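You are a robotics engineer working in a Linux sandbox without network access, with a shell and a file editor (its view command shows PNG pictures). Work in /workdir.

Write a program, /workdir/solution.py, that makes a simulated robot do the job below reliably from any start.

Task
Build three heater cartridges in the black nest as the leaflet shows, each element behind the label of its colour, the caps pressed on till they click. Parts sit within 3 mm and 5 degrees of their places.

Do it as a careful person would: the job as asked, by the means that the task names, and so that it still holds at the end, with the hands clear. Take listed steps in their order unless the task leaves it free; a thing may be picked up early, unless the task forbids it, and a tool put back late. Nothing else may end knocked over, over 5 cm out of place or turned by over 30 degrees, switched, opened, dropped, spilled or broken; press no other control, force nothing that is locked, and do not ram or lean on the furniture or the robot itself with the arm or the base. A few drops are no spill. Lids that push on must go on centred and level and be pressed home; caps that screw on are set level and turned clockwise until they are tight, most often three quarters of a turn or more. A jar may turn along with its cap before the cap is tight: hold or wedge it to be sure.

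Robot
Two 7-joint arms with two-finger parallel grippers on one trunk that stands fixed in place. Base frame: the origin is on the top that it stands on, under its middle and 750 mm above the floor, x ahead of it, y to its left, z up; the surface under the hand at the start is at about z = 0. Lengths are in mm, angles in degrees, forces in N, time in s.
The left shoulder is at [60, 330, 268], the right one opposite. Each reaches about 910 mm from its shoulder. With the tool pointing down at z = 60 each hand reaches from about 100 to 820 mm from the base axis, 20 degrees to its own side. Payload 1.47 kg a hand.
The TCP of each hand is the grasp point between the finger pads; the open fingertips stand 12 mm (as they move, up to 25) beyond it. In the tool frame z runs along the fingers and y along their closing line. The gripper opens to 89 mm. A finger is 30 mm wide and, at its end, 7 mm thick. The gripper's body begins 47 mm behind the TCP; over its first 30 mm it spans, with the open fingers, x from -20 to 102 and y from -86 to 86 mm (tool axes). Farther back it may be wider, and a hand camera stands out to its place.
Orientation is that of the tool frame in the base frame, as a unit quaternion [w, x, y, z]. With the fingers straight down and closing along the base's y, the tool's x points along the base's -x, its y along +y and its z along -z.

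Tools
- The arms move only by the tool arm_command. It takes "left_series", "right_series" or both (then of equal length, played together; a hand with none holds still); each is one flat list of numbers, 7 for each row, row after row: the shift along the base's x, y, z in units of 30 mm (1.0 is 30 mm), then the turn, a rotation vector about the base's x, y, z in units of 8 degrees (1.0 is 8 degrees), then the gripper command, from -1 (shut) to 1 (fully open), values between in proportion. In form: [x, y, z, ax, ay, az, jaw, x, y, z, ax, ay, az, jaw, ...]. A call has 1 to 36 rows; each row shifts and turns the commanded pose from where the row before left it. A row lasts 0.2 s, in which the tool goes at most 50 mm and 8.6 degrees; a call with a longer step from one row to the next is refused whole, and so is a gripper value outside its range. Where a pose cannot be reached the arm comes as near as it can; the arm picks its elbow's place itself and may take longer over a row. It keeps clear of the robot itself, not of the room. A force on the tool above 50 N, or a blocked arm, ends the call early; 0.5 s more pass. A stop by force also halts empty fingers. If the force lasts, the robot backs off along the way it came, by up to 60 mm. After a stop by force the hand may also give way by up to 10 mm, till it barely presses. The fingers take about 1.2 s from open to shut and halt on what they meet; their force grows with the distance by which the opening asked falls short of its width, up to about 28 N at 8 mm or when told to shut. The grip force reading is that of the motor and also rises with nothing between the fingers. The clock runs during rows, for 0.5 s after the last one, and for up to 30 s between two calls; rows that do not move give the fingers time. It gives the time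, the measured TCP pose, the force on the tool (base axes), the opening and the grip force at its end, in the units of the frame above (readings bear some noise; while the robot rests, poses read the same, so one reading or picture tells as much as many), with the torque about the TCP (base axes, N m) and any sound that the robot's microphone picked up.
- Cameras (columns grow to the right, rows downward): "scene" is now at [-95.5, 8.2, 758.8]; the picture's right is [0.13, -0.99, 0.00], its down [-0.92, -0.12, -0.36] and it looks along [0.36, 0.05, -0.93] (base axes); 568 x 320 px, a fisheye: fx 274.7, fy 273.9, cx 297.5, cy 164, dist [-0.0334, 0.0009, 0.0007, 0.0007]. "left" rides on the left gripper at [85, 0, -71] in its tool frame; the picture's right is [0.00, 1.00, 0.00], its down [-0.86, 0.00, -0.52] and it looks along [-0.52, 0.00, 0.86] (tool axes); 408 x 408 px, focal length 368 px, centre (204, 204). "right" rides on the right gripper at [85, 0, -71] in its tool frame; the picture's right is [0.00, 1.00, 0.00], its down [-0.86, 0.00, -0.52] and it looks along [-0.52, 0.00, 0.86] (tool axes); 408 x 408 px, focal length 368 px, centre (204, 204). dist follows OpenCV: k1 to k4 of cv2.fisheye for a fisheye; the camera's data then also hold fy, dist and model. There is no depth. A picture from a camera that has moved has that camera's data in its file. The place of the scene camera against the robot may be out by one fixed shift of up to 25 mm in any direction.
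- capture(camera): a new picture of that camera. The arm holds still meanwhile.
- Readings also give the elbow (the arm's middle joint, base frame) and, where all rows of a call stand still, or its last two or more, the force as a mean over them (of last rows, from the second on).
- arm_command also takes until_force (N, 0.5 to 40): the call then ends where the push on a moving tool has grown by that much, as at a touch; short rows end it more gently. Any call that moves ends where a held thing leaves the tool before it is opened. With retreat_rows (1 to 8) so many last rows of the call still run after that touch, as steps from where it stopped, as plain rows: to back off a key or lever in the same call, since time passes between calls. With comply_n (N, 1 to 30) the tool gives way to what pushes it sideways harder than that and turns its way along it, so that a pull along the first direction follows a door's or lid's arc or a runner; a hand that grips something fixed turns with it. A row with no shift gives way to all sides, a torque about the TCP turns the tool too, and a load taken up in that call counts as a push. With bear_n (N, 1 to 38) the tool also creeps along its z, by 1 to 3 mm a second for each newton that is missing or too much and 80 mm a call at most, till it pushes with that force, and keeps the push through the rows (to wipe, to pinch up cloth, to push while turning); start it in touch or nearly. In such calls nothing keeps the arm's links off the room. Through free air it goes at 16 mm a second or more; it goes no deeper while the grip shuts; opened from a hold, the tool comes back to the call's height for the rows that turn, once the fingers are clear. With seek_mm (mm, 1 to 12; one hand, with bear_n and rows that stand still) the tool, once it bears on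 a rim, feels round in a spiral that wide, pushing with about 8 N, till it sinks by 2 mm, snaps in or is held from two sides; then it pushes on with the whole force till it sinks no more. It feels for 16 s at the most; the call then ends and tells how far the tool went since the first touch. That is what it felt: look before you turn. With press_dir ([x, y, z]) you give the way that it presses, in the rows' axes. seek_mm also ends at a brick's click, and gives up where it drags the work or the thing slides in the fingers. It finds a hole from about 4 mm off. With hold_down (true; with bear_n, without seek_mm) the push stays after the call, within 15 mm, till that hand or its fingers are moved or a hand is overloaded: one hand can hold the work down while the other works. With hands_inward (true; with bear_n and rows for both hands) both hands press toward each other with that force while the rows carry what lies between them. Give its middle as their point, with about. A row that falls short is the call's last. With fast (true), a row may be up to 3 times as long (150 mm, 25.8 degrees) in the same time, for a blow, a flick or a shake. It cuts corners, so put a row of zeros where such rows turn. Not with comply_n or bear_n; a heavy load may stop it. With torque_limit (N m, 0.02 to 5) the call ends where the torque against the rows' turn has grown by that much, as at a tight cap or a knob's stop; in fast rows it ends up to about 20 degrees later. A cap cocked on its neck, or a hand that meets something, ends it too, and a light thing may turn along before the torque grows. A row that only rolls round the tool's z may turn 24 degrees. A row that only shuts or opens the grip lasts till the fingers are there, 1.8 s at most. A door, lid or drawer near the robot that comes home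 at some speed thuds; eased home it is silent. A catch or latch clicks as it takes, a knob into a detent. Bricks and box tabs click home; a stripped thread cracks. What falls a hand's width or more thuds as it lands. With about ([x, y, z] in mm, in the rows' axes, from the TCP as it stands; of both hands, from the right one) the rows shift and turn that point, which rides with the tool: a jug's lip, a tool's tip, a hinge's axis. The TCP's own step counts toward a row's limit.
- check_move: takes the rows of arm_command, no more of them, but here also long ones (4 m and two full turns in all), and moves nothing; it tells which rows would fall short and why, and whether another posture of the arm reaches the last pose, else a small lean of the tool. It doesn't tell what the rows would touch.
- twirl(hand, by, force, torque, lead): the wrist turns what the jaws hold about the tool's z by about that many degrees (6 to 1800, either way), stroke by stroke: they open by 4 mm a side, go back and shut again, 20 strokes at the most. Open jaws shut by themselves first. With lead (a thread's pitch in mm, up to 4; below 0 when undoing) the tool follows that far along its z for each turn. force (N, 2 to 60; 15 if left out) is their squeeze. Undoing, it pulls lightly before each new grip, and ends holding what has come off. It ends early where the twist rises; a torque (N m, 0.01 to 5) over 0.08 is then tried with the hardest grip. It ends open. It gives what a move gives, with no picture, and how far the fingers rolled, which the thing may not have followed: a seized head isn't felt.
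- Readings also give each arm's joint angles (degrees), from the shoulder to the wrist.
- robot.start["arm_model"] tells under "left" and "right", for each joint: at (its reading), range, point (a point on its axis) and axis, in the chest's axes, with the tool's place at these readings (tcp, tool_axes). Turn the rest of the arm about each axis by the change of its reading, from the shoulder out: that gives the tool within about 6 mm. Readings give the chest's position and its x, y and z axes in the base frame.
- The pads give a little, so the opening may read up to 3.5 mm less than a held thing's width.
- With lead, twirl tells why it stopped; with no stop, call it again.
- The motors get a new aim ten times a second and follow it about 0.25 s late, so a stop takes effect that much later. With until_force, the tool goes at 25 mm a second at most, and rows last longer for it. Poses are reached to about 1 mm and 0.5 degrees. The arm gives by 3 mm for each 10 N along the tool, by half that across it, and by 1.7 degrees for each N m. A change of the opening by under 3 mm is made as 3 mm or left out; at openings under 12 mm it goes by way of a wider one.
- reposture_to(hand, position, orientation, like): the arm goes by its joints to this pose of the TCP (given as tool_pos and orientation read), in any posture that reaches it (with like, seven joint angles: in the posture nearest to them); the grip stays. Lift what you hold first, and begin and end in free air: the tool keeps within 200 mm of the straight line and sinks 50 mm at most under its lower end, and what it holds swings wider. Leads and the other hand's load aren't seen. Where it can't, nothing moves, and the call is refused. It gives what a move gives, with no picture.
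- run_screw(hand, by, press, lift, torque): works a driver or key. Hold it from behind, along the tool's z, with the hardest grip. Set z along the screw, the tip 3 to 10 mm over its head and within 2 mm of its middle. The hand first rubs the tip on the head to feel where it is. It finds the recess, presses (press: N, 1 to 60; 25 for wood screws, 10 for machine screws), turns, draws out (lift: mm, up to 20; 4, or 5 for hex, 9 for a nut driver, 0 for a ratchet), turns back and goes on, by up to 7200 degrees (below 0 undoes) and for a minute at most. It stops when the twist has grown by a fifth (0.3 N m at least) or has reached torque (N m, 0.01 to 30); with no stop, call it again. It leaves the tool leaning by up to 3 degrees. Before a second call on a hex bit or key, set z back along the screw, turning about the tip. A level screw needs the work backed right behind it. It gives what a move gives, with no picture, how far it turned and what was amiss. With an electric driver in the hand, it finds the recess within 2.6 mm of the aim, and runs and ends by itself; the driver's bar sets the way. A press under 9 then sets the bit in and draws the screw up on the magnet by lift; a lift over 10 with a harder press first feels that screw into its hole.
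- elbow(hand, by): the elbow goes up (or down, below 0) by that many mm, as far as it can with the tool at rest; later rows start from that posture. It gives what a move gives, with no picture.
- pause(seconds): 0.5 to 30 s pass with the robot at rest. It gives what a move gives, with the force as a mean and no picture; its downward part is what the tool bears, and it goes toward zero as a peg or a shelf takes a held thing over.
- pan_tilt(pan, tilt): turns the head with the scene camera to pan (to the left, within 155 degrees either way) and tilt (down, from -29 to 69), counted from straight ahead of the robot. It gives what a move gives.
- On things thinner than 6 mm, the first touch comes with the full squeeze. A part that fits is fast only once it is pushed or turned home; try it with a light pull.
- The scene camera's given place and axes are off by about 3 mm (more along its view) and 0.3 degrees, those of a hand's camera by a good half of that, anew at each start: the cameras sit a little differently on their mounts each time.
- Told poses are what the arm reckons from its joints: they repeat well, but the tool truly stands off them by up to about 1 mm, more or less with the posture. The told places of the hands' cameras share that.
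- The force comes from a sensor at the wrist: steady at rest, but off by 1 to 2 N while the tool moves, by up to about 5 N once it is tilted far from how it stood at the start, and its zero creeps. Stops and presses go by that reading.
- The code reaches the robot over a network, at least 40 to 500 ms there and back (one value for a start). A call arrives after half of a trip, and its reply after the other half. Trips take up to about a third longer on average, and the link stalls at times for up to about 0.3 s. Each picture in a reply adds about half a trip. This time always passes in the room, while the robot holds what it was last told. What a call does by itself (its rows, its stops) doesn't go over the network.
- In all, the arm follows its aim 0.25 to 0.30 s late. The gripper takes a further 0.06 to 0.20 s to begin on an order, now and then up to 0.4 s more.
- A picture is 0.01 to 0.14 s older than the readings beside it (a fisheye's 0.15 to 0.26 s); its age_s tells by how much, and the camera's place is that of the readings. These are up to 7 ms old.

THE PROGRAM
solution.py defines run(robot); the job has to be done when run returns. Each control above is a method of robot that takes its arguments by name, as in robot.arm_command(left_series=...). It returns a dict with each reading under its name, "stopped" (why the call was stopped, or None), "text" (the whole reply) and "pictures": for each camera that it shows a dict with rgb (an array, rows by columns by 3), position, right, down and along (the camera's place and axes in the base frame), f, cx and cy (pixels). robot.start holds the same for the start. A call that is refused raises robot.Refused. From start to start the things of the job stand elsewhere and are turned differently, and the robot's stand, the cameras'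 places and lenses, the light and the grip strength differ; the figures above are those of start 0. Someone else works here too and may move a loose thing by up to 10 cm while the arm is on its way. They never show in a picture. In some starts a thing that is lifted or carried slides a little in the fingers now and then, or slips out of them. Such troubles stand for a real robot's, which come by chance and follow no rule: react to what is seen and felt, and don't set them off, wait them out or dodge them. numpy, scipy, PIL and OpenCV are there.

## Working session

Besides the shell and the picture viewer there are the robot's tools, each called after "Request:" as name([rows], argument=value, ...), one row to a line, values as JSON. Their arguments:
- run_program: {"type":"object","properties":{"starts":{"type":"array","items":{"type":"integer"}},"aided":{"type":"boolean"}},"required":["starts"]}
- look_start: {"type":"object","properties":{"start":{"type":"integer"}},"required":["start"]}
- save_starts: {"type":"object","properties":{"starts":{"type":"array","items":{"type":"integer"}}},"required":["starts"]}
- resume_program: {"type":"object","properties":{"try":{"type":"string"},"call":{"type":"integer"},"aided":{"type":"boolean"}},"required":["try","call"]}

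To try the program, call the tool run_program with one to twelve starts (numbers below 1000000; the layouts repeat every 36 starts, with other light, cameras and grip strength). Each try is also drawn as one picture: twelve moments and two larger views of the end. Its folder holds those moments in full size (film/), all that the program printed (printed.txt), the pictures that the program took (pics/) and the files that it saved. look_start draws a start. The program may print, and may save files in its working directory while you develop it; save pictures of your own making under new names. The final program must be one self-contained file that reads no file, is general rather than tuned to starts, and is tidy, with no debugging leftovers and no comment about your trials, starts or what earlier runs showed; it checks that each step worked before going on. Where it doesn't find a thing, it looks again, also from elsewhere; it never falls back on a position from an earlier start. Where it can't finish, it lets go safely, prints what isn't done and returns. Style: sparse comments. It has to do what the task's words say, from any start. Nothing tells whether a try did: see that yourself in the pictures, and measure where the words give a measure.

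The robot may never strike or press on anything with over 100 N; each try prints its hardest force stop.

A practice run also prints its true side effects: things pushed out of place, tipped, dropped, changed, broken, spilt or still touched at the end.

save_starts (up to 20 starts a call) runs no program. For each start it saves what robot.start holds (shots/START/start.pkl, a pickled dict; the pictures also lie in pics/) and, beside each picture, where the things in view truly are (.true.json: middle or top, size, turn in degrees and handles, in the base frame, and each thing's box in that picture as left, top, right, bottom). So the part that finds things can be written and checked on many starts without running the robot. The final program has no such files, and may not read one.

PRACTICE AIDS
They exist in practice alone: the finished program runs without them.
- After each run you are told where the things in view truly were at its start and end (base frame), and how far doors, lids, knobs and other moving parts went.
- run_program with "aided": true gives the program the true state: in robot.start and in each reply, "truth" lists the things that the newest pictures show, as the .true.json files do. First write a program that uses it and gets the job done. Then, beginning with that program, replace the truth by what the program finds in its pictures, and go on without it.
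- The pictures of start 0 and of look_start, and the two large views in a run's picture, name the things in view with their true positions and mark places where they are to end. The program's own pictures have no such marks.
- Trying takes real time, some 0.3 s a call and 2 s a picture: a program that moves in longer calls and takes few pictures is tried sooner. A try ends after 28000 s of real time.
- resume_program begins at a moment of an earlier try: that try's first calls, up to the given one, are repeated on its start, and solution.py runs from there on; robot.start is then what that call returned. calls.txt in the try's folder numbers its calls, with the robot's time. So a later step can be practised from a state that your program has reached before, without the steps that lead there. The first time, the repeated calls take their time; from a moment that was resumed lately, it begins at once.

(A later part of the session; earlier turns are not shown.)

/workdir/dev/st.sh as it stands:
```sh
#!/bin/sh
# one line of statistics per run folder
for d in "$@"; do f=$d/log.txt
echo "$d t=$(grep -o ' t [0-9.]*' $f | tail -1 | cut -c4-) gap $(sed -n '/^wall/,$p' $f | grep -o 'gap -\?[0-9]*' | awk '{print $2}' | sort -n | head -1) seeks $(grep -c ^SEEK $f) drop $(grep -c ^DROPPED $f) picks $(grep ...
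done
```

```bash
cd /workdir; sed -n 371,720p src/50_job.py
```

```text
            seen = right_way_round(view, seen) if bench.upset else seen
        seen = as_before(view, seen, part)
        log("confirm", part.kind, part.foot, seen.foot, seen.stance, round(float(seen.score), 2))
        bench.put(seen)
        return seen

    def pick(self, grasp):
        """Takes a part and lifts it; returns whether that worked."""
        arm, bench = grasp.arm, self.bench
        if arm.opening > grasp.opening + 3:
            arm.grip(grasp.opening)
        log("pick", grasp.part.kind, grasp.part.stance, grasp.part.foot, arm.name, grasp.yaw, grasp.lean, "cost", grasp.cost)
        if not self.travel(arm, grasp.outlook(bench)):
            return False
        part = self.confirm(arm.look(), grasp.part)
        if part is None:
            bench.misread.append(grasp.part.middle)
            self.look_for([grasp.part.kind], grasp.part.middle)
            return False
        if angle_between(part.axis, grasp.part.axis) > 20:
            return False
        if abs(part.axis[2]) < STEEP:
            grasp.yaw += wrap(bearing(part.axis) - bearing(grasp.part.axis))
        grasp.part, arm.asked = part, grasp.opening
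        room, out = grasp.way_out(bench, [out for out in grasp.exits if arm.can_follow(grasp.hover(out), grasp.pose)])
        if room < 1:
            return False
        arm.follow(grasp.hover(out), rest=3)
        bench.parts.remove(part)
        if not (arm.follow(grasp.pose, until_force=4.0) and self.close_on(grasp)):
            arm.follow(grasp.hover(out))
            self.look_for([part.kind], part.middle)
            return False
        if not arm.follow(arm.pose.moved(10 * UP), arm.pose.moved(CARRY * out)):
            arm.follow(grasp.pose.moved(CARRY * out))
        return True

    def close_on(self, grasp):
        """Shuts the fingers; opens them again unless the part sits between them as planned."""
        arm = grasp.arm
        arm.grip(grasp.width - SQUEEZE[grasp.part.kind])
        if arm.grips and arm.opening < grasp.width + 2.5:
            view = arm.look()
            held = grasp.part.in_tool(view.tool_at, view.tool_axes)
            held.axis = unit(held.axis * (1, grasp.endwise, 1))
            held.foot[1] -= held.middle[1]
            seen = in_hand(view, held, 5.0)
            log("held", held.foot, held.axis, "seen", seen.foot - held.foot, seen.score)
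            if abs(seen.foot[0] - held.foot[0]) < 3 and seen.score > 0.3:
                arm.held, arm.held_as_seen = held, seen
                return True
        arm.grip(grasp.opening)
        return False

    def has_slid(self, arm, view):
        before = arm.held_as_seen
        now = in_hand(view, before, 2.0)
        log("in hand", now.foot - before.foot, now.score, before.score, "w", arm.opening)
        shift = min(abs(now.foot[0] - part.foot[0]) for part in (before, arm.held))
        return shift > (1.8 if before.kind in COLOURS else 1.2) or now.score < 0.6 * before.score

    def let_go(self, arm):
        width, arm.held = max(arm.held.shape.grip_width, arm.opening), None
        arm.grip(width + 12)
        arm.rise(HOVER)

    def places(self, arm):
        """Poses that put the held part on free table, upright if the hand can lean so far; best first."""
        leans = [wrap(tilt(arm.held) + turned) for turned in (0, 90, -90, 180)]
        lean = arm.pose.lean if abs(arm.held.axis[1]) > 0.7 else next(lean for lean in leans if -66 < lean < 40)
        points = np.concatenate([hand_points(min(arm.opening + 20, FULL_OPENING)), arm.held.surface()])
        options = []
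        for radius, way, turned in itertools.product((245, 280, 320, 370, 420), range(-80, 41, 8), range(-135, 181, 45)):
            spot = arm.around(radius, arm.chain.side * way, 0, turned, lean)
            part = arm.held.from_tool(np.zeros(3), spot.axes)
            pose = spot.moved(-at_height(part.middle, part.surface()[:, 2].min()))
            part = arm.held.from_tool(pose.at, pose.axes)
            room = self.bench.room_at(points[::2], pose)
            if room > 6 and on_table(part.middle):
                crowding = sum(max(reach - norm((part.middle - p)[:2]), 0) for p, reach in self.keep_free)
                options.append((900 / min(room, 35) + norm(pose.at - arm.at) / 30 + abs(turned) / 60 + crowding, pose, part))
        options.sort(key=lambda o: o[0])
        for stopgaps in (False, True):
            for _, pose, part in options:
                if all(arm.chain.is_easy(p) for p in (pose, pose.moved(CARRY * UP))) and any(
                        grasp.room > 8 and (stopgaps or grasp.cost < 140)
                        for grasp in grasps([arm], self.bench, part, stopgaps=stopgaps)):
                    yield pose, part

    def set_aside(self, arm):
        """Puts the held part on a free place, from where it can be taken afresh."""
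        for pose, part in itertools.islice(self.places(arm), 6):
            log("aside", pose, part.stance, part.middle)
            if not self.travel(arm, pose.moved(CARRY * UP)):
                continue
            arm.follow(pose.moved(25 * UP), until_force=3.0)
            arm.follow(pose.moved(-6 * UP), step=2.5, until_force=3.0)
            log("set down at", arm.at[2] - pose.at[2])
            if arm.at[2] < pose.at[2] + 20:
                part.score = 0.6
                self.bench.put(part)
                self.let_go(arm)
                return
            arm.rise(pose.at[2] + CARRY)
        raise Trouble(f"there is no free place for the {arm.held.kind}")


# ---------------------------------------------------------------- the job

STEPS = (("barrel",), COLOURS, ("wick",), ("seal",), ("cap",))
ENTRY = {"barrel": NEST_TOP, "wick": STEM_TIP, "seal": STEM_TIP, "cap": STEM_TIP, **dict.fromkeys(COLOURS, RIM)}
# heights of a part's foot, as (low enough, aimed at): over the stem's tip, and in its place
THREADED = {"wick": (69.0, 66.0), "seal": (69.0, 66.0), "cap": (62.5, 60.5)}
INSERTED = {"barrel": (8.5, 1.0), "wick": (53.0, 26.0), "seal": (59.0, 52.0), "cap": (54.5, 47.0),
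            **dict.fromkeys(COLOURS, (12.5, 5.0))}
STACK_HEIGHT = {"barrel": RIM, "wick": RIM, "seal": 62.7, "cap": 66.8, **dict.fromkeys(COLOURS, RIM)}
SOFT = ("wick", "seal")
TRIES = 24


def find_socket(view, centre):
    rim = ring(SOCKET_R, 0.0, 60)
    points = centre + rim.points
    start = best_shift(view, points, rim.runs, shift_grid(3.0, 0.5))
    x, share = fit_edges(lambda v: [(view, points + [v[0], v[1], 0], rim.runs, 0.15 * v[2])],
                         [*start[:2], 0], [9, 9, 3], (2.5, 1.5))
    return centre + [x[0], x[1], 0] if share > 0.5 else centre


def find_barrel(view, centre):
    return refine([view], Part("barrel", at_height(centre, FLOOR), UP), LEVEL, search=3.0, lowest=45.0)


def find_stem(view, centre, colour):
    return refine([view], Part(colour, at_height(centre, FLOOR + 4), UP), LEVEL, search=2.5, lowest=55.0)


def shows_seated(view, centre, colour, kind, fell):
    """Whether a picture shows a barrel, an element or a wick in its place; more is asked of one that fell there."""
    view = view.without(behind_hand(view))
    barrel = find_barrel(view, centre)
    stem = find_stem(view, barrel.foot, colour)
    tip = view.project(np.array([stem.point(h) for h in np.linspace(52, 65, 14)]))
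    rim = view.project(at_height(barrel.foot, RIM) + ring(14.5, 0.0, 36).points)
    coloured, across = (np.mean(view.sample(pixels, view.tints[colour].astype(np.float32))) for pixels in (tip, rim))

    def light(radius, z):
        points = at_height(barrel.foot, z) + ring(radius, 0.0, 36).points
        points = points[np.argsort(np.linalg.norm(points - view.place, axis=1))[:18]]
        return np.median(view.sample(view.project(points), view.tints["light"]))

    filled = light(8.0, 55.0) / light(14.5, RIM)
    log("SEATED?", kind, "barrel", barrel.foot - centre, round(barrel.score, 2), "stem", round(stem.score, 2), round(float(coloured), 2), "across", round(float(across), 2), "filled", round(float(filled), 2))
    if barrel.score < 0.45 or norm((barrel.foot - centre)[:2]) > 3:
        return False
    upright = coloured > 0.6 and (not fell or (stem.score > 0.62 and across < 0.15))
    return kind == "barrel" or (upright and (kind != "wick" or filled > 0.4))


class Job(Handler):
    def nest_pose(self, arm, i):
        """A pose over a socket from which the camera sees past the held part."""
        centre = self.nests[arm.name].socket(i)
        way, body, options = bearing(centre - arm.chain.shoulder), hand_points(50), []
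        for turned in range(-150, 151, 15):
            pose = carrying(arm, at_height(centre - 30 * heading(way + turned), CARRY), way + turned)
            room = self.bench.room_at(body[body[:, 2] < -40], carrying(arm, at_height(centre, FLOOR + 20), way + turned))
            options.append((300 / np.clip(room, 0.1, 30) + abs(turned - arm.chain.side * arm.joints[6]) / 45, pose))
        return [pose for _, pose in sorted(options, key=lambda o: o[0])]

    def descend(self, arm, aim, yaw, goal):
        """Lowers the held part's foot toward a goal height till it meets something."""
        if arm.load.foot[2] > goal + 5:
            arm.follow(carrying(arm, at_height(aim, arm.held.from_tool(arm.at, arm.axes).foot[2]), yaw), rest=1)
            arm.follow(carrying(arm, at_height(aim, goal), yaw), step=3.0, until_force=5.0 if arm.held.kind in SOFT else 12.0)
            log("STOP", arm.held.kind, arm.load.foot - at_height(aim, 0), "tips", arm.tips_height, "w", arm.opening)

    def lower(self, arm, aim, yaw, enough, goal):
        """Brings the held part's foot down far enough, feeling for the way if it catches too soon."""
        self.descend(arm, aim, yaw, goal)
        if arm.held.kind == "wick" and not arm.eased and arm.load.foot[2] < STEM_TIP - 1.2:
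            # the squeeze narrows its bore, so that it would bind on the stem
            arm.grip(arm.asked + 3.5, eased=True)
            log("EASED", arm.opening, arm.read("grip_force"))
            self.descend(arm, aim, yaw, goal)
        for width in (2.0, 3.5):
            if arm.load.foot[2] > enough:
                arm.bear(4.0 if arm.held.kind in SOFT else 8.0, seek_mm=width)
                log("SEEK", arm.held.kind, arm.load.foot - at_height(aim, 0), "tips", arm.tips_height)
        return arm.load.foot[2] <= enough

    def insert(self, arm, i):
        """Brings the held part into its place and lets go; if that fails, it stays in the hand."""
        kind, nest = arm.held.kind, self.nests[arm.name]
        if not any(self.travel(arm, pose) for pose in self.nest_pose(arm, i)[:4]):
            return False
        view, yaw = arm.look(), arm.pose.yaw
        if self.has_slid(arm, view):
            return False
        view = view.without(behind_hand(view))
        if kind == "barrel":
            first = last = find_socket(view, nest.socket(i))
        else:
            barrel = find_barrel(view, nest.socket(i))
            first = last = barrel.foot if barrel.score > 0.4 else nest.socket(i)
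            if kind in THREADED:
                stem = find_stem(view, last, nest.colours[i])
                first = stem.foot if stem.score > 0.4 else last
        log("aim", (last - nest.socket(i))[:2], (first - last)[:2])
        arm.clicked = False
        arm.follow(*(carrying(arm, at_height(first, z), yaw) for z in (CARRY - 5, ENTRY[kind] + 8)), step=12)
        if (kind not in THREADED or self.lower(arm, first, yaw, *THREADED[kind])) and self.lower(arm, last, yaw, *INSERTED[kind]):
            self.let_go(arm)
            return True
        arm.rise(arm.at[2] + CARRY - arm.load.foot[2])
        arm.grip(arm.held.shape.grip_width - SQUEEZE[kind])
        return False

    def touch(self, arm, i):
        """Sets the fingertips on a stack, one on each side of the stem; returns its height."""
        arm.asked = 19.0
        pose = Pose(at_height(self.nests[arm.name].socket(i), HOVER), arm.pose.yaw)
        arm.follow(pose, rest=4)
        arm.follow(replace(pose, at=at_height(pose.at, 72 + tip_depth(19))), until_force=3.0)
        if arm.tips_height < 73.5:
            arm.follow(replace(pose, at=at_height(pose.at, 52 + tip_depth(19))), step=2.0, until_force=3.0)
        log("TOUCH", arm.tips_height)
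        return arm.tips_height

    def press_home(self, arm):
        """Presses on a cap that the fingertips touch, harder till it clicks."""
        for force in (25.0, 38.0, 38.0):
            if not arm.clicked:
                arm.bear(force)
                log("PRESS", force, arm.tips_height, arm.read("force"), arm.clicked)
        for force in (42.0, 47.0):
            if not arm.clicked:
                arm.follow(arm.pose.moved(-0.3 * (force - arm.read("force")[2]) * UP), step=1.0, rest=3)
                log("PRESS", force, arm.tips_height, arm.read("force"), arm.clicked)
        return arm.clicked

    def is_seated(self, arm, i, kind, fell):
        """Checks a part that was left in a socket; seals and caps are pressed down."""
        nest = self.nests[arm.name]
        if kind not in ("seal", "cap") and shows_seated(arm.look(), nest.socket(i), nest.colours[i], kind, fell):
            return True
        if self.touch(arm, i) > STACK_HEIGHT[kind] + 2:
            arm.bear(6.0)
        seated = abs(arm.tips_height - STACK_HEIGHT[kind]) < 2.5
        if seated and kind == "cap":
            seated = self.press_home(arm)
        if not seated and arm.grips:
            arm.grip(45.0)
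        arm.rise(HOVER)
        if seated and fell and kind not in ("seal", "cap"):
            arm.grip(45.0)
            seated = shows_seated(arm.look(), nest.socket(i), nest.colours[i], kind, fell)
        return seated

    def choose(self, kinds):
        """A grasp for one of the parts that are due, or for a part that is in their way."""
        bench = self.bench
        if not any(bench.loose(kind) for kind in kinds):
            self.look_for(kinds)
        parts = [part for kind in kinds for part in bench.loose(kind)]
        if not parts:
            raise Trouble("a part was not found: " + ", ".join(k for k in kinds if bench.wanted(k)))
        grasp = self.best_grasp([part for part in parts if bench.nest.beside(part.middle) < 0]) or self.best_grasp(parts)
        hemmed_in = [] if grasp else parts
        for other in [p for part in hemmed_in for p in bench.near(part.middle, 130) if p not in parts]:
            grasp = grasp or self.best_grasp([other])
        if grasp is None:
            raise Trouble(f"the {parts[0].kind} is out of reach")
        self.keep_free = [(grasp.part.middle, 40)] + [(part.middle, 150) for part in hemmed_in]
        return grasp

    def add_part(self, level):
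        """One attempt at the next part of a step."""
        bench, grasp = self.bench, self.choose(STEPS[level])
        arm, kind, i = grasp.arm, grasp.part.kind, None
        try:
            if not self.pick(grasp):
                self.failed.append(grasp)
                return
            if kind in STEPS[level] and abs(tilt(arm.held)) < 4 and grasp.part.stance == "upright":
                i = min((i for i in range(3) if len(bench.built[i]) == level and (level != 1 or bench.nest.colours[i] == kind)),
                        key=lambda i: norm(bench.nest.socket(i) - arm.chain.shoulder))
            if i is None or not self.insert(arm, i):
                self.set_aside(arm)
                return
            last_seen, fell = bench.nest.socket(i), False
        except Dropped:
            last_seen, fell, arm.held, bench.upset = arm.load.middle, True, None, True
            log("DROPPED", kind, last_seen)
            arm.grip(grasp.width + 12)
            arm.rise(HOVER)
        if i is not None and norm((last_seen - bench.nest.socket(i))[:2]) < 15 and self.is_seated(arm, i, kind, fell):
            bench.built[i].append(kind)
            log("BUILT", kind, i)
        else:
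            self.look_for([kind], last_seen)

    def build(self):
        self.survey()
        if self.bench.missing():
            self.look_for(self.bench.missing())
        for level, kinds in enumerate(STEPS):
            for _ in range(TRIES):
                if any(self.bench.wanted(kind) for kind in kinds):
                    self.add_part(level)
            if any(self.bench.wanted(kind) for kind in kinds):
                raise Trouble("too many attempts failed")

    def clear_hands(self):
        """Puts down what is held, and takes both hands away."""
        for arm in self.arms:
            try:
                if arm.held is not None:
                    self.set_aside(arm)
            except (Trouble, Dropped):
                arm.held = None
                arm.follow(arm.pose.moved(-2 * CARRY * UP), until_force=3.0)
                arm.grip(arm.opening + 15)
            if not arm.parked:
                arm.rise(HOVER)
                self.park(arm)


def run(robot):
    job = Job(robot)
    for step in (job.build, job.clear_hands):
        try:
            step()
        except (Trouble, robot.Refused) as trouble:
            print("Stopped:", trouble)
            log("TROUBLE", trouble)
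    left = [f"{job.bench.wanted(kind)} x {kind}" for kind in STOCK if job.bench.wanted(kind)]
    print("Not done: still to be fitted are " + ", ".join(left) if left else "All three cartridges are built.")
```

```bash
cd /workdir; grep -n -A12 "EASED" runs/024_start29/log.txt | cut -c1-260 | head -60
```

```text
300:EASED 22.4 0.0
301-left at [297.6 133.2 126.7] err [-0.41  1.12 -0.2 ] F [0.4, 0.2, 0.5] w 22.4 0.0 t 321.7 gap 671 
302-left at [297.7 132.5 118.9] err [-0.31  0.42 -0.34] F [0.5, 0.3, 0.7] w 22.4 0.0 t 323.0 gap 671 
303-STOP wick [-0.24  0.56 65.66] tips 93.77 w 22.4
304-left at [296.6 132.4 119.8] err [-0.66  0.18  0.56] F [0.5, 0.4, 0.4] w 22.4 0.1 t 324.2 gap 670 
305-left at [297.  132.3  83.4] err [-0.26  0.08  4.16] F [0.3, 0.6, 0.8] w 16.0 0.1 t 327.9 gap 670 stopped in row 14 (left hand): the force on the tool changed by as much as was asked; the commanded pose now lies on the row's line, as far along as t
306-STOP wick [-0.33  0.18 30.16] tips 58.2 w 16.0
307-left at [297.  132.3  83.3] err [ 0.   0.  -0.1] F [0.6, 0.4, 0.8] w 36.5 0.0 t 329.2 gap 670 
308-left at [296.5 132.7 124.3] err [-0.5  0.4 -0.7] F [0.7, 0.2, 0.5] w 36.5 0.1 t 330.6 gap 671 
309-PIC 52 left
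310-SEATED? wick barrel [  0.55   1.11 -18.  ] 0.72 stem 0.95 1.0 across 0.07 filled 0.74
311-BUILT wick 2
312-right at [ 346.8 -370.6  329.6] err [-0.28 -0.24 -0.4 ] F [0.2, 0.4, 0.2] w 43.1 0.0 t 333.2 gap 129 
--
336:EASED 19.9 4.4
337-right at [297.3   7.3 126.3] err [0.13 0.21 0.4 ] F [0.2, 0.5, 0.3] w 19.9 4.8 t 357.9 gap 189 
338-right at [297.8   7.  123.7] err [ 0.63 -0.09  4.86] F [0.0, 0.4, 0.3] w 20.3 5.5 t 359.3 gap 190 stopped in row 3 (right hand): the force on the tool changed by as much as was asked; the commanded pose now lies on the row's line, as far along as t
339-STOP wick [ 0.65  0.1  70.86] tips 98.52 w 20.3
340-right at [298.4   6.9  83.5] err [  0.6  -0.1 -40.2] F [-0.1, 0.3, 1.4] w 20.7 7.2 t 368.7 gap 212 the right tool went since the first touch: [0.7, -0.6, -24.1] | stopped in row 6 (right hand): it sank and bears again, or is held from two sides; the comman
341-SEEK wick [ 0.87 -0.2  30.66] tips 58.33
342-right at [298.4   6.9  83.4] err [ 0.   0.  -0.1] F [0.0, 0.2, 0.2] w 36.5 0.2 t 370.1 gap 212 
343-right at [298.7   7.2 125.7] err [0.3 0.3 0.7] F [0.2, 0.4, 0.3] w 36.5 0.0 t 371.4 gap 190 
344-PIC 56 right
345-SEATED? wick barrel [ -1.02  -1.38 -18.  ] 0.66 stem 0.8 1.0 across 0.08 filled 0.84
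346-BUILT wick 0
347-pick wick upright [ 182.47 -197.21    0.  ] left -76.91 0 cost 38.1
348-swing [ -8. -37.  -0. 133.   0.  84.  -0.] [ 0.  0. -0. -0. -0.  0.  0.]
--
370:EASED 22.4 0.0
371-left at [297.5  69.7 127. ] err [ 0.19 -0.22 -0.1 ] F [0.2, 0.2, 0.4] w 22.4 0.1 t 397.8 gap 616 
372-left at [297.3  70.6 119.8] err [-0.01  0.68  0.29] F [0.6, 0.0, 0.8] w 22.4 0.2 t 399.1 gap 616 
373-STOP wick [ 0.03  0.84 66.29] tips 94.67 w 22.4
374-left at [297.   70.5 119.7] err [-0.03  0.88  0.19] F [0.4, 0.2, 0.8] w 22.4 0.1 t 400.2 gap 617 
375-left at [296.5  69.7  83.4] err [-0.53  0.08  3.89] F [0.3, -0.3, 2.0] w 15.6 0.0 t 403.9 gap 616 stopped in row 14 (left hand): the force on the tool changed by as much as was asked; the commanded pose now lies on the row's line, as far along as t
376-STOP wick [-0.53  0.14 29.89] tips 58.2 w 15.6
377-left at [296.5  69.7  83.2] err [ 0.   0.  -0.2] F [0.5, -0.2, 0.6] w 36.5 0.1 t 405.3 gap 616 
378-left at [296.6  69.6 125. ] err [ 0.1 -0.1  0. ] F [0.5, 0.2, 0.4] w 36.5 0.1 t 406.6 gap 616 
379-PIC 60 left
380-SEATED? wick barrel [  0.46   0.1  -18.  ] 0.65 stem 0.9 1.0 across 0.08 filled 0.71
381-BUILT wick 1
382-swing [-25. -37.   0. 133.  -0.  84.  -0.] [ 0. -0. -0.  0. -0.  0.  0.]
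```

Request:
run_program(starts=[33,69,141,182,300,301,302,303,304,305,306,307], aided=true)

```text
start 33: the program ran to its end; ended at 745 s after 386 calls; force stops 0; side effects: none; picture: runs/025_start33/film.png
truly, at the start (base frame, mm): cartridge barrel middle [390.0, 101.0, 26.0], turned -126.0 degrees; red heater element middle [327.0, 380.0, 33.0], turned -105.0 degrees; wick tube middle [202.0, 239.0, 20.0], turned -8.0 degrees; silicone seal middle [427.0, -55.0, 4.0], turned 78.0 degrees; cartridge barrel middle [471.0, 198.0, 26.0], turned 4.0 degrees; yellow heater element middle [347.0, 277.0, 33.0], turned -109.0 degrees; wick tube middle [343.0, -247.0, 20.0], turned 69.0 degrees; silicone seal middle [139.0, -280.0, 4.0], turned -16.0 degrees; cartridge barrel middle [242.0, -16.0, 26.0], turned 151.0 degrees; blue heater element middle [289.0, 308.0, 33.0], turned 17.0 degrees; wick tube middle [214.0, 106.0, 20.0], turned -42.0 degrees; silicone seal middle [421.0, 27.0, 4.0], turned -45.0 degrees; end cap middle [94.0, -157.0, 8.0], turned -83.0 degrees; end cap middle [233.0, -108.0, 8.0], turned -113.0 degrees; end cap middle [403.0, -217.0, 8.0], turned -96.0 degrees; leaflet middle [621.0, 36.0, 133.0], turned -89.0 degrees
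truly, at the end (base frame, mm): cartridge barrel middle [297.0, 121.0, 32.0], turned -133.0 degrees; red heater element middle [297.0, 182.0, 43.0], turned -145.0 degrees; wick tube middle [298.0, 120.0, 35.0], turned -49.0 degrees; silicone seal middle [297.0, 120.0, 59.0], turned 81.0 degrees; cartridge barrel middle [297.0, 58.0, 32.0], turned -12.0 degrees; yellow heater element middle [297.0, 121.0, 43.0], turned -142.0 degrees; wick tube middle [297.0, 58.0, 35.0], turned 101.0 degrees; cartridge barrel middle [298.0, 182.0, 32.0], turned -177.0 degrees; blue heater element middle [297.0, 59.0, 43.0], turned -28.0 degrees; silicone seal middle [297.0, 182.0, 59.0], turned -34.0 degrees; end cap middle [298.0, 182.0, 59.0], turned -98.0 degrees; end cap middle [297.0, 58.0, 59.0], turned -108.0 degrees; end cap middle [297.0, 121.0, 59.0], turned -52.0 degrees; stock carton middle [647.0, -400.0, 50.0], turned -87.0 degrees
All three cartridges are built.

start 69: the program ran to its end; ended at 632 s after 386 calls; force stops 0; side effects: none; picture: runs/025_start69/film.png
truly, at the start (base frame, mm): cartridge barrel middle [390.0, 101.0, 26.0], turned -126.0 degrees; red heater element middle [327.0, 380.0, 33.0], turned -105.0 degrees; wick tube middle [202.0, 239.0, 20.0], turned -8.0 degrees; silicone seal middle [427.0, -55.0, 4.0], turned 78.0 degrees; cartridge barrel middle [471.0, 198.0, 26.0], turned 4.0 degrees; yellow heater element middle [347.0, 277.0, 33.0], turned -109.0 degrees; wick tube middle [343.0, -247.0, 20.0], turned 69.0 degrees; silicone seal middle [139.0, -280.0, 4.0], turned -16.0 degrees; cartridge barrel middle [242.0, -16.0, 26.0], turned 151.0 degrees; blue heater element middle [289.0, 308.0, 33.0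], turned 17.0 degrees; wick tube middle [214.0, 106.0, 20.0], turned -42.0 degrees; silicone seal middle [421.0, 27.0, 4.0], turned -45.0 degrees; end cap middle [94.0, -157.0, 8.0], turned -83.0 degrees; end cap middle [233.0, -108.0, 8.0], turned -113.0 degrees; end cap middle [403.0, -217.0, 8.0], turned -96.0 degrees; leaflet middle [621.0, 36.0, 133.0], turned -89.0 degrees
truly, at the end (base frame, mm): cartridge barrel middle [297.0, 121.0, 32.0], turned -133.0 degrees; wick tube middle [297.0, 121.0, 35.0], turned -52.0 degrees; silicone seal middle [297.0, 121.0, 59.0], turned 83.0 degrees; cartridge barrel middle [297.0, 59.0, 32.0], turned -13.0 degrees; yellow heater element middle [296.0, 121.0, 43.0], turned -144.0 degrees; wick tube middle [298.0, 58.0, 35.0], turned 137.0 degrees; cartridge barrel middle [298.0, 181.0, 32.0], turned -180.0 degrees; wick tube middle [298.0, 182.0, 35.0], turned -34.0 degrees; silicone seal middle [298.0, 182.0, 59.0], turned -36.0 degrees; end cap middle [298.0, 181.0, 59.0], turned -98.0 degrees; end cap middle [297.0, 59.0, 59.0], turned -108.0 degrees; end cap middle [297.0, 121.0, 59.0], turned -52.0 degrees; stock carton middle [647.0, -400.0, 50.0], turned -87.0 degrees
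All three cartridges are built.

start 141: the program ran to its end; ended at 737 s after 383 calls; force stops 0; side effects: none; picture: runs/025_start141/film.png
truly, at the start (base frame, mm): cartridge barrel middle [390.0, 101.0, 26.0], turned -126.0 degrees; red heater element middle [327.0, 380.0, 33.0], turned -105.0 degrees; wick tube middle [202.0, 239.0, 20.0], turned -8.0 degrees; silicone seal middle [427.0, -55.0, 4.0], turned 78.0 degrees; cartridge barrel middle [471.0, 198.0, 26.0], turned 4.0 degrees; yellow heater element middle [347.0, 277.0, 33.0], turned -109.0 degrees; wick tube middle [343.0, -247.0, 20.0], turned 69.0 degrees; silicone seal middle [139.0, -280.0, 4.0], turned -16.0 degrees; cartridge barrel middle [242.0, -16.0, 26.0], turned 151.0 degrees; blue heater element middle [289.0, 308.0, 33.0], turned 17.0 degrees; wick tube middle [214.0, 106.0, 20.0], turned -42.0 degrees; silicone seal middle [421.0, 27.0, 4.0], turned -45.0 degrees; end cap middle [94.0, -157.0, 8.0], turned -83.0 degrees; end cap middle [233.0, -108.0, 8.0], turned -113.0 degrees; end cap middle [403.0, -217.0, 8.0], turned -96.0 degrees; leaflet middle [621.0, 36.0, 133.0], turned -89.0 degrees
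truly, at the end (base frame, mm): cartridge barrel middle [297.0, 120.0, 32.0], turned -133.0 degrees; red heater element middle [298.0, 183.0, 43.0], turned -139.0 degrees; wick tube middle [297.0, 121.0, 35.0], turned -49.0 degrees; silicone seal middle [297.0, 121.0, 59.0], turned 81.0 degrees; cartridge barrel middle [297.0, 58.0, 32.0], turned 2.0 degrees; yellow heater element middle [297.0, 121.0, 43.0], turned -143.0 degrees; wick tube middle [297.0, 58.0, 35.0], turned 135.0 degrees; cartridge barrel middle [297.0, 182.0, 32.0], turned 180.0 degrees; blue heater element middle [297.0, 59.0, 43.0], turned -13.0 degrees; wick tube middle [298.0, 182.0, 35.0], turned -17.0 degrees; silicone seal middle [298.0, 183.0, 59.0], turned -38.0 degrees; end cap middle [297.0, 182.0, 59.0], turned -97.0 degrees; end cap middle [297.0, 58.0, 59.0], turned -108.0 degrees; end cap middle [297.0, 120.0, 59.0], turned -53.0 degrees; stock carton middle [647.0, -400.0, 50.0], turned -87.0 degrees
All three cartridges are built.

start 182: the program ran to its end; ended at 669 s after 419 calls; force stops 0; side effects: none; picture: runs/025_start182/film.png
truly, at the start (base frame, mm): cartridge barrel middle [399.0, 476.0, 26.0], turned 72.0 degrees; wick tube middle [341.0, -8.0, 20.0], turned -126.0 degrees; cartridge barrel middle [380.0, 200.0, 26.0], turned 41.0 degrees; yellow heater element middle [330.0, 271.0, 33.0], turned -120.0 degrees; wick tube middle [291.0, -153.0, 20.0], turned 11.0 degrees; silicone seal middle [216.0, 97.0, 4.0], turned 113.0 degrees; cartridge barrel middle [149.0, 122.0, 26.0], turned 36.0 degrees; wick tube middle [262.0, 282.0, 20.0], turned -180.0 degrees; silicone seal middle [429.0, 77.0, 4.0], turned 153.0 degrees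; end cap middle [99.0, -105.0, 8.0], turned -94.0 degrees; end cap middle [347.0, -98.0, 8.0], turned -76.0 degrees; end cap middle [345.0, -226.0, 8.0], turned -132.0 degrees; leaflet middle [579.0, 48.0, 133.0], turned -87.0 degrees
truly, at the end (base frame, mm): cartridge barrel middle [297.0, 181.0, 32.0], turned 17.0 degrees; red heater element middle [297.0, 182.0, 43.0], turned -142.0 degrees; silicone seal middle [297.0, 181.0, 59.0], turned -121.0 degrees; cartridge barrel middle [297.0, 120.0, 32.0], turned 21.0 degrees; yellow heater element middle [298.0, 120.0, 43.0], turned -146.0 degrees; wick tube middle [297.0, 59.0, 35.0], turned 46.0 degrees; silicone seal middle [297.0, 120.0, 59.0], turned 140.0 degrees; cartridge barrel middle [297.0, 58.0, 32.0], turned 85.0 degrees; blue heater element middle [297.0, 58.0, 43.0], turned -166.0 degrees; silicone seal middle [297.0, 58.0, 59.0], turned -177.0 degrees; end cap middle [297.0, 181.0, 59.0], turned -97.0 degrees; end cap middle [297.0, 120.0, 59.0], turned -54.0 degrees; end cap middle [297.0, 58.0, 59.0], turned -94.0 degrees; stock carton middle [647.0, -400.0, 50.0], turned -87.0 degrees
All three cartridges are built.

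start 300: the program ran to its end; ended at 816 s after 397 calls; force stops 0; side effects: none; picture: runs/025_start300/film.png
truly, at the start (base frame, mm): cartridge barrel middle [204.0, 269.0, 26.0], turned 146.0 degrees; red heater element middle [377.0, 257.0, 33.0], turned 39.0 degrees; wick tube middle [395.0, -3.0, 20.0], turned 150.0 degrees; silicone seal middle [67.0, -149.0, 4.0], turned 54.0 degrees; cartridge barrel middle [385.0, 190.0, 26.0], turned -7.0 degrees; yellow heater element middle [395.0, 425.0, 33.0], turned -120.0 degrees; wick tube middle [443.0, -184.0, 20.0], turned -148.0 degrees; silicone seal middle [235.0, -291.0, 4.0], turned 18.0 degrees; cartridge barrel middle [444.0, 105.0, 26.0], turned -72.0 degrees; blue heater element middle [193.0, 376.0, 33.0], turned 129.0 degrees; wick tube middle [181.0, 132.0, 20.0], turned 24.0 degrees; silicone seal middle [304.0, -188.0, 4.0], turned 30.0 degrees; end cap middle [232.0, -162.0, 8.0], turned -91.0 degrees; end cap middle [187.0, -70.0, 8.0], turned -39.0 degrees; end cap middle [369.0, -190.0, 8.0], turned -68.0 degrees; leaflet middle [621.0, 21.0, 133.0], turned -88.0 degrees
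truly, at the end (base frame, mm): red heater element middle [298.0, 182.0, 43.0], turned 32.0 degrees; silicone seal middle [298.0, 182.0, 59.0], turned 62.0 degrees; cartridge barrel middle [298.0, 182.0, 32.0], turned -8.0 degrees; yellow heater element middle [298.0, 121.0, 43.0], turned -177.0 degrees; silicone seal middle [298.0, 120.0, 59.0], turned 67.0 degrees; cartridge barrel middle [297.0, 120.0, 32.0], turned -84.0 degrees; end cap middle [298.0, 182.0, 59.0], turned -52.0 degrees; end cap middle [297.0, 58.0, 59.0], turned -44.0 degrees; end cap middle [297.0, 120.0, 59.0], turned -31.0 degrees; stock carton middle [647.0, -400.0, 50.0], turned -87.0 degrees
All three cartridges are built.

start 301: the program ran to its end; ended at 635 s after 399 calls; force stops 0; side effects: none; picture: runs/025_start301/film.png
truly, at the start (base frame, mm): cartridge barrel middle [348.0, 151.0, 26.0], turned -42.0 degrees; red heater element middle [312.0, 338.0, 33.0], turned -75.0 degrees; wick tube middle [96.0, 31.0, 20.0], turned -117.0 degrees; silicone seal middle [267.0, -133.0, 4.0], turned 61.0 degrees; cartridge barrel middle [184.0, 77.0, 26.0], turned 121.0 degrees; yellow heater element middle [322.0, 282.0, 33.0], turned -93.0 degrees; wick tube middle [404.0, 31.0, 20.0], turned 13.0 degrees; silicone seal middle [311.0, -200.0, 4.0], turned 106.0 degrees; cartridge barrel middle [117.0, 211.0, 26.0], turned 129.0 degrees; blue heater element middle [183.0, 217.0, 33.0], turned 71.0 degrees; wick tube middle [375.0, -367.0, 20.0], turned 46.0 degrees; silicone seal middle [404.0, -71.0, 4.0], turned 65.0 degrees; end cap middle [149.0, -220.0, 8.0], turned -111.0 degrees; end cap middle [269.0, -352.0, 8.0], turned -59.0 degrees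; end cap middle [493.0, -252.0, 8.0], turned 168.0 degrees; leaflet middle [597.0, 42.0, 133.0], turned -89.0 degrees
truly, at the end (base frame, mm): cartridge barrel middle [297.0, 20.0, 32.0], turned -62.0 degrees; red heater element middle [297.0, 83.0, 43.0], turned -123.0 degrees; wick tube middle [297.0, 82.0, 35.0], turned -63.0 degrees; silicone seal middle [297.0, 83.0, 59.0], turned 76.0 degrees; cartridge barrel middle [297.0, 83.0, 32.0], turned 138.0 degrees; cartridge barrel middle [297.0, -42.0, 32.0], turned -173.0 degrees; blue heater element middle [297.0, -42.0, 43.0], turned 60.0 degrees; silicone seal middle [298.0, 20.0, 59.0], turned 83.0 degrees; end cap middle [297.0, 83.0, 59.0], turned -102.0 degrees; end cap middle [297.0, 20.0, 59.0], turned -11.0 degrees; end cap middle [297.0, -42.0, 59.0], turned -168.0 degrees; stock carton middle [647.0, -500.0, 50.0], turned -87.0 degrees
All three cartridges are built.

start 302: the program ran to its end; ended at 678 s after 429 calls; force stops 0; side effects: none; picture: runs/025_start302/film.png
truly, at the start (base frame, mm): cartridge barrel middle [95.0, 224.0, 26.0], turned 122.0 degrees; red heater element middle [210.0, 248.0, 33.0], turned -92.0 degrees; wick tube middle [332.0, -119.0, 20.0], turned 168.0 degrees; silicone seal middle [118.0, -173.0, 4.0], turned -166.0 degrees; cartridge barrel middle [234.0, -66.0, 26.0], turned -47.0 degrees; yellow heater element middle [270.0, 257.0, 33.0], turned 177.0 degrees; wick tube middle [150.0, 31.0, 20.0], turned 147.0 degrees; silicone seal middle [391.0, 3.0, 4.0], turned 79.0 degrees; cartridge barrel middle [585.0, 247.0, 26.0], turned -125.0 degrees; blue heater element middle [171.0, 158.0, 33.0], turned -83.0 degrees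; wick tube middle [191.0, -412.0, 20.0], turned 60.0 degrees; silicone seal middle [419.0, -309.0, 4.0], turned 47.0 degrees; end cap middle [170.0, -247.0, 8.0], turned -62.0 degrees; end cap middle [315.0, -328.0, 8.0], turned -30.0 degrees; end cap middle [253.0, -179.0, 8.0], turned -81.0 degrees; leaflet middle [614.0, -11.0, 133.0], turned -92.0 degrees
truly, at the end (base frame, mm): cartridge barrel middle [297.0, 20.0, 32.0], turned 155.0 degrees; red heater element middle [298.0, 82.0, 43.0], turned -111.0 degrees; cartridge barrel middle [297.0, 82.0, 32.0], turned -27.0 degrees; yellow heater element middle [298.0, 20.0, 43.0], turned 144.0 degrees; wick tube middle [298.0, 83.0, 35.0], turned 156.0 degrees; end cap middle [297.0, 82.0, 59.0], turned -40.0 degrees; end cap middle [297.0, 20.0, 59.0], turned 21.0 degrees; end cap middle [297.0, -42.0, 59.0], turned -74.0 degrees; stock carton middle [647.0, -500.0, 50.0], turned -87.0 degrees
All three cartridges are built.

start 303: the program ran to its end; ended at 577 s after 369 calls; force stops 0; side effects: none; picture: runs/025_start303/film.png
truly, at the start (base frame, mm): cartridge barrel middle [449.0, 411.0, 26.0], turned -119.0 degrees; red heater element middle [443.0, 335.0, 33.0], turned -54.0 degrees; wick tube middle [202.0, 103.0, 20.0], turned -71.0 degrees; silicone seal middle [311.0, -132.0, 4.0], turned -23.0 degrees; yellow heater element middle [395.0, 316.0, 33.0], turned -78.0 degrees; wick tube middle [365.0, -53.0, 20.0], turned 37.0 degrees; silicone seal middle [368.0, 74.0, 4.0], turned 15.0 degrees; cartridge barrel middle [428.0, 214.0, 26.0], turned 91.0 degrees; blue heater element middle [193.0, 312.0, 33.0], turned -169.0 degrees; wick tube middle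 [278.0, 239.0, 20.0], turned 55.0 degrees; end cap middle [162.0, -235.0, 8.0], turned -54.0 degrees; end cap middle [311.0, -290.0, 8.0], turned -113.0 degrees; end cap middle [333.0, -200.0, 8.0], turned 151.0 degrees; leaflet middle [623.0, 132.0, 133.0], turned -88.0 degrees
truly, at the end (base frame, mm): cartridge barrel middle [297.0, 71.0, 32.0], turned -172.0 degrees; red heater element middle [297.0, 133.0, 43.0], turned -94.0 degrees; silicone seal middle [297.0, 71.0, 59.0], turned -1.0 degrees; cartridge barrel middle [297.0, 8.0, 32.0], turned 170.0 degrees; yellow heater element middle [297.0, 71.0, 43.0], turned -122.0 degrees; silicone seal middle [297.0, 132.0, 59.0], turned 49.0 degrees; cartridge barrel middle [297.0, 132.0, 32.0], turned 69.0 degrees; wick tube middle [298.0, 132.0, 35.0], turned 25.0 degrees; silicone seal middle [298.0, 9.0, 59.0], turned -26.0 degrees; end cap middle [297.0, 132.0, 59.0], turned -35.0 degrees; end cap middle [297.0, 8.0, 59.0], turned -67.0 degrees; end cap middle [297.0, 71.0, 59.0], turned -174.0 degrees; stock carton middle [647.0, -450.0, 50.0], turned -87.0 degrees
All three cartridges are built.

start 304: the program ran to its end; ended at 799 s after 446 calls; force stops 0; side effects: none; picture: runs/025_start304/film.png
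truly, at the start (base frame, mm): cartridge barrel middle [275.0, 305.0, 26.0], turned 21.0 degrees; red heater element middle [276.0, 396.0, 33.0], turned -73.0 degrees; wick tube middle [393.0, 11.0, 20.0], turned -114.0 degrees; silicone seal middle [148.0, 182.0, 4.0], turned 10.0 degrees; cartridge barrel middle [299.0, 505.0, 26.0], turned 176.0 degrees; yellow heater element middle [415.0, 387.0, 33.0], turned -104.0 degrees; wick tube middle [597.0, -215.0, 20.0], turned -47.0 degrees; cartridge barrel middle [431.0, 144.0, 26.0], turned -103.0 degrees; blue heater element middle [159.0, 270.0, 33.0], turned -174.0 degrees; wick tube middle [206.0, 80.0, 20.0], turned -73.0 degrees; silicone seal middle [67.0, -188.0, 4.0], turned 24.0 degrees; end cap middle [151.0, -103.0, 8.0], turned -119.0 degrees; end cap middle [402.0, -135.0, 8.0], turned -63.0 degrees; end cap middle [322.0, -135.0, 8.0], turned -110.0 degrees; leaflet middle [624.0, 110.0, 133.0], turned -88.0 degrees
truly, at the end (base frame, mm): cartridge barrel middle [297.0, 182.0, 32.0], turned -3.0 degrees; red heater element middle [297.0, 182.0, 43.0], turned -121.0 degrees; wick tube middle [297.0, 121.0, 35.0], turned -110.0 degrees; silicone seal middle [297.0, 182.0, 59.0], turned 88.0 degrees; cartridge barrel middle [297.0, 121.0, 32.0], turned 102.0 degrees; yellow heater element middle [297.0, 121.0, 43.0], turned -140.0 degrees; wick tube middle [297.0, 182.0, 35.0], turned -52.0 degrees; end cap middle [297.0, 182.0, 59.0], turned -122.0 degrees; end cap middle [297.0, 121.0, 59.0], turned -31.0 degrees; end cap middle [297.0, 58.0, 59.0], turned -88.0 degrees; stock carton middle [647.0, -400.0, 50.0], turned -87.0 degrees
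All three cartridges are built.

start 305: the program ran to its end; ended at 685 s after 438 calls; force stops 0; side effects: none; picture: runs/025_start305/film.png
truly, at the start (base frame, mm): cartridge barrel middle [286.0, 154.0, 26.0], turned -180.0 degrees; red heater element middle [407.0, 191.0, 33.0], turned -108.0 degrees; wick tube middle [261.0, -232.0, 20.0], turned -2.0 degrees; silicone seal middle [201.0, -293.0, 4.0], turned -72.0 degrees; cartridge barrel middle [172.0, 145.0, 26.0], turned -96.0 degrees; yellow heater element middle [328.0, 254.0, 33.0], turned -67.0 degrees; wick tube middle [148.0, -191.0, 20.0], turned -9.0 degrees; cartridge barrel middle [117.0, 201.0, 26.0], turned 21.0 degrees; blue heater element middle [205.0, 269.0, 33.0], turned -148.0 degrees; wick tube middle [94.0, -174.0, 20.0], turned 23.0 degrees; silicone seal middle [163.0, 15.0, 4.0], turned -32.0 degrees; end cap middle [246.0, -359.0, 8.0], turned -94.0 degrees; end cap middle [315.0, -280.0, 8.0], turned -70.0 degrees; end cap middle [312.0, -364.0, 8.0], turned -91.0 degrees; leaflet middle [550.0, -100.0, 133.0], turned -107.0 degrees; stock carton middle [647.0, -550.0, 50.0], turned -87.0 degrees
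truly, at the end (base frame, mm): cartridge barrel middle [297.0, -30.0, 32.0], turned 163.0 degrees; red heater element middle [298.0, 32.0, 43.0], turned -137.0 degrees; cartridge barrel middle [297.0, 32.0, 32.0], turned -87.0 degrees; yellow heater element middle [297.0, -31.0, 43.0], turned -104.0 degrees; wick tube middle [297.0, -30.0, 35.0], turned 47.0 degrees; silicone seal middle [298.0, 32.0, 59.0], turned 158.0 degrees; wick tube middle [298.0, 32.0, 35.0], turned 16.0 degrees; end cap middle [297.0, 32.0, 59.0], turned -27.0 degrees; end cap middle [297.0, -30.0, 59.0], turned 1.0 degrees; end cap middle [297.0, -92.0, 59.0], turned -38.0 degrees; leaflet middle [550.0, -100.0, 133.0], turned -107.0 degrees; stock carton middle [647.0, -550.0, 50.0], turned -87.0 degrees
All three cartridges are built.

start 306: the program ran to its end; ended at 734 s after 398 calls; force stops 0; side effects: none; picture: runs/025_start306/film.png
truly, at the start (base frame, mm): cartridge barrel middle [122.0, 209.0, 26.0], turned 110.0 degrees; red heater element middle [236.0, 129.0, 33.0], turned -100.0 degrees; cartridge barrel middle [374.0, 98.0, 26.0], turned 10.0 degrees; yellow heater element middle [354.0, 181.0, 33.0], turned -71.0 degrees; wick tube middle [197.0, -320.0, 20.0], turned 50.0 degrees; silicone seal middle [447.0, -459.0, 4.0], turned 42.0 degrees; cartridge barrel middle [405.0, 23.0, 26.0], turned -70.0 degrees; blue heater element middle [202.0, 64.0, 33.0], turned 175.0 degrees; wick tube middle [449.0, -194.0, 20.0], turned -176.0 degrees; end cap middle [446.0, -370.0, 8.0], turned -116.0 degrees; leaflet middle [604.0, -131.0, 133.0], turned -85.0 degrees; stock carton middle [647.0, -600.0, 50.0], turned -87.0 degrees
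truly, at the end (base frame, mm): cartridge barrel middle [298.0, -142.0, 32.0], turned 111.0 degrees; cartridge barrel middle [297.0, -18.0, 32.0], turned -9.0 degrees; yellow heater element middle [297.0, -80.0, 43.0], turned -105.0 degrees; cartridge barrel middle [297.0, -80.0, 32.0], turned -88.0 degrees; blue heater element middle [298.0, -142.0, 43.0], turned 175.0 degrees; end cap middle [297.0, -18.0, 59.0], turned -12.0 degrees; end cap middle [297.0, -80.0, 59.0], turned 70.0 degrees; end cap middle [298.0, -142.0, 59.0], turned -40.0 degrees; leaflet middle [604.0, -131.0, 133.0], turned -85.0 degrees
All three cartridges are built.

start 307: the program ran to its end; ended at 635 s after 386 calls; force stops 0; side effects: none; picture: runs/025_start307/film.png
truly, at the start (base frame, mm): cartridge barrel middle [130.0, -116.0, 26.0], turned 83.0 degrees; red heater element middle [253.0, 188.0, 33.0], turned -116.0 degrees; wick tube middle [338.0, -246.0, 20.0], turned -116.0 degrees; cartridge barrel middle [378.0, 52.0, 26.0], turned -73.0 degrees; yellow heater element middle [368.0, 318.0, 33.0], turned -2.0 degrees; wick tube middle [388.0, 132.0, 20.0], turned 34.0 degrees; silicone seal middle [328.0, 20.0, 4.0], turned 174.0 degrees; cartridge barrel middle [115.0, 139.0, 26.0], turned 60.0 degrees; blue heater element middle [328.0, 262.0, 33.0], turned 72.0 degrees; wick tube middle [255.0, -402.0, 20.0], turned -44.0 degrees; silicone seal middle [393.0, -91.0, 4.0], turned 127.0 degrees; end cap middle [232.0, -186.0, 8.0], turned -93.0 degrees; end cap middle [201.0, -299.0, 8.0], turned -61.0 degrees; end cap middle [346.0, -188.0, 8.0], turned -109.0 degrees; leaflet middle [547.0, -101.0, 133.0], turned -89.0 degrees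; stock carton middle [597.0, -500.0, 50.0], turned -87.0 degrees
truly, at the end (base frame, mm): cartridge barrel middle [247.0, -42.0, 32.0], turned 67.0 degrees; cartridge barrel middle [247.0, 20.0, 32.0], turned -52.0 degrees; yellow heater element middle [247.0, 20.0, 43.0], turned -55.0 degrees; silicone seal middle [247.0, -42.0, 59.0], turned 177.0 degrees; cartridge barrel middle [247.0, 82.0, 32.0], turned 90.0 degrees; blue heater element middle [247.0, -42.0, 43.0], turned 23.0 degrees; end cap middle [247.0, -42.0, 59.0], turned -77.0 degrees; end cap middle [247.0, 82.0, 59.0], turned -10.0 degrees; end cap middle [247.0, 20.0, 59.0], turned -75.0 degrees; stock carton middle [597.0, -500.0, 50.0], turned -87.0 degrees; leaflet middle [547.0, -101.0, 133.0], turned -89.0 degrees
All three cartridges are built.
```

```bash
cd /workdir; sh dev/st.sh runs/025_*
```

```text
runs/025_start141 t=736.8 gap 27 seeks 3 drop 1 picks 18 aside 3 refused 0 noroute 0 looked 1 thud 1  
runs/025_start182 t=669.1 gap 23 seeks 2 drop 1 picks 21 aside 4 refused 0 noroute 0 looked 2 thud 0  
runs/025_start300 t=815.9 gap 27 seeks 2 drop 0 picks 19 aside 4 refused 0 noroute 0 looked 0 thud 0  
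runs/025_start301 t=635.0 gap 67 seeks 4 drop 0 picks 19 aside 4 refused 0 noroute 0 looked 0 thud 0  
runs/025_start302 t=677.5 gap 65 seeks 2 drop 0 picks 21 aside 6 refused 0 noroute 0 looked 0 thud 0  
runs/025_start303 t=577.2 gap 22 seeks 2 drop 0 picks 17 aside 2 refused 0 noroute 0 looked 0 thud 0  
runs/025_start304 t=798.7 gap 23 seeks 2 drop 1 picks 23 aside 5 refused 0 noroute 0 looked 3 thud 1  
runs/025_start305 t=685.4 gap 85 seeks 3 drop 0 picks 22 aside 6 refused 2 noroute 0 looked 1 thud 0  
runs/025_start306 t=733.9 gap 154 seeks 3 drop 0 picks 19 aside 3 refused 0 noroute 0 looked 1 thud 0  
runs/025_start307 t=634.5 gap 54 seeks 4 drop 0 picks 18 aside 3 refused 0 noroute 0 looked 0 thud 0  
runs/025_start33 t=744.4 gap 23 seeks 3 drop 0 picks 18 aside 3 refused 0 noroute 0 looked 0 thud 0  
runs/025_start69 t=631.5 gap 19 seeks 2 drop 0 picks 18 aside 3 refused 0 noroute 0 looked 0 thud 0  
```

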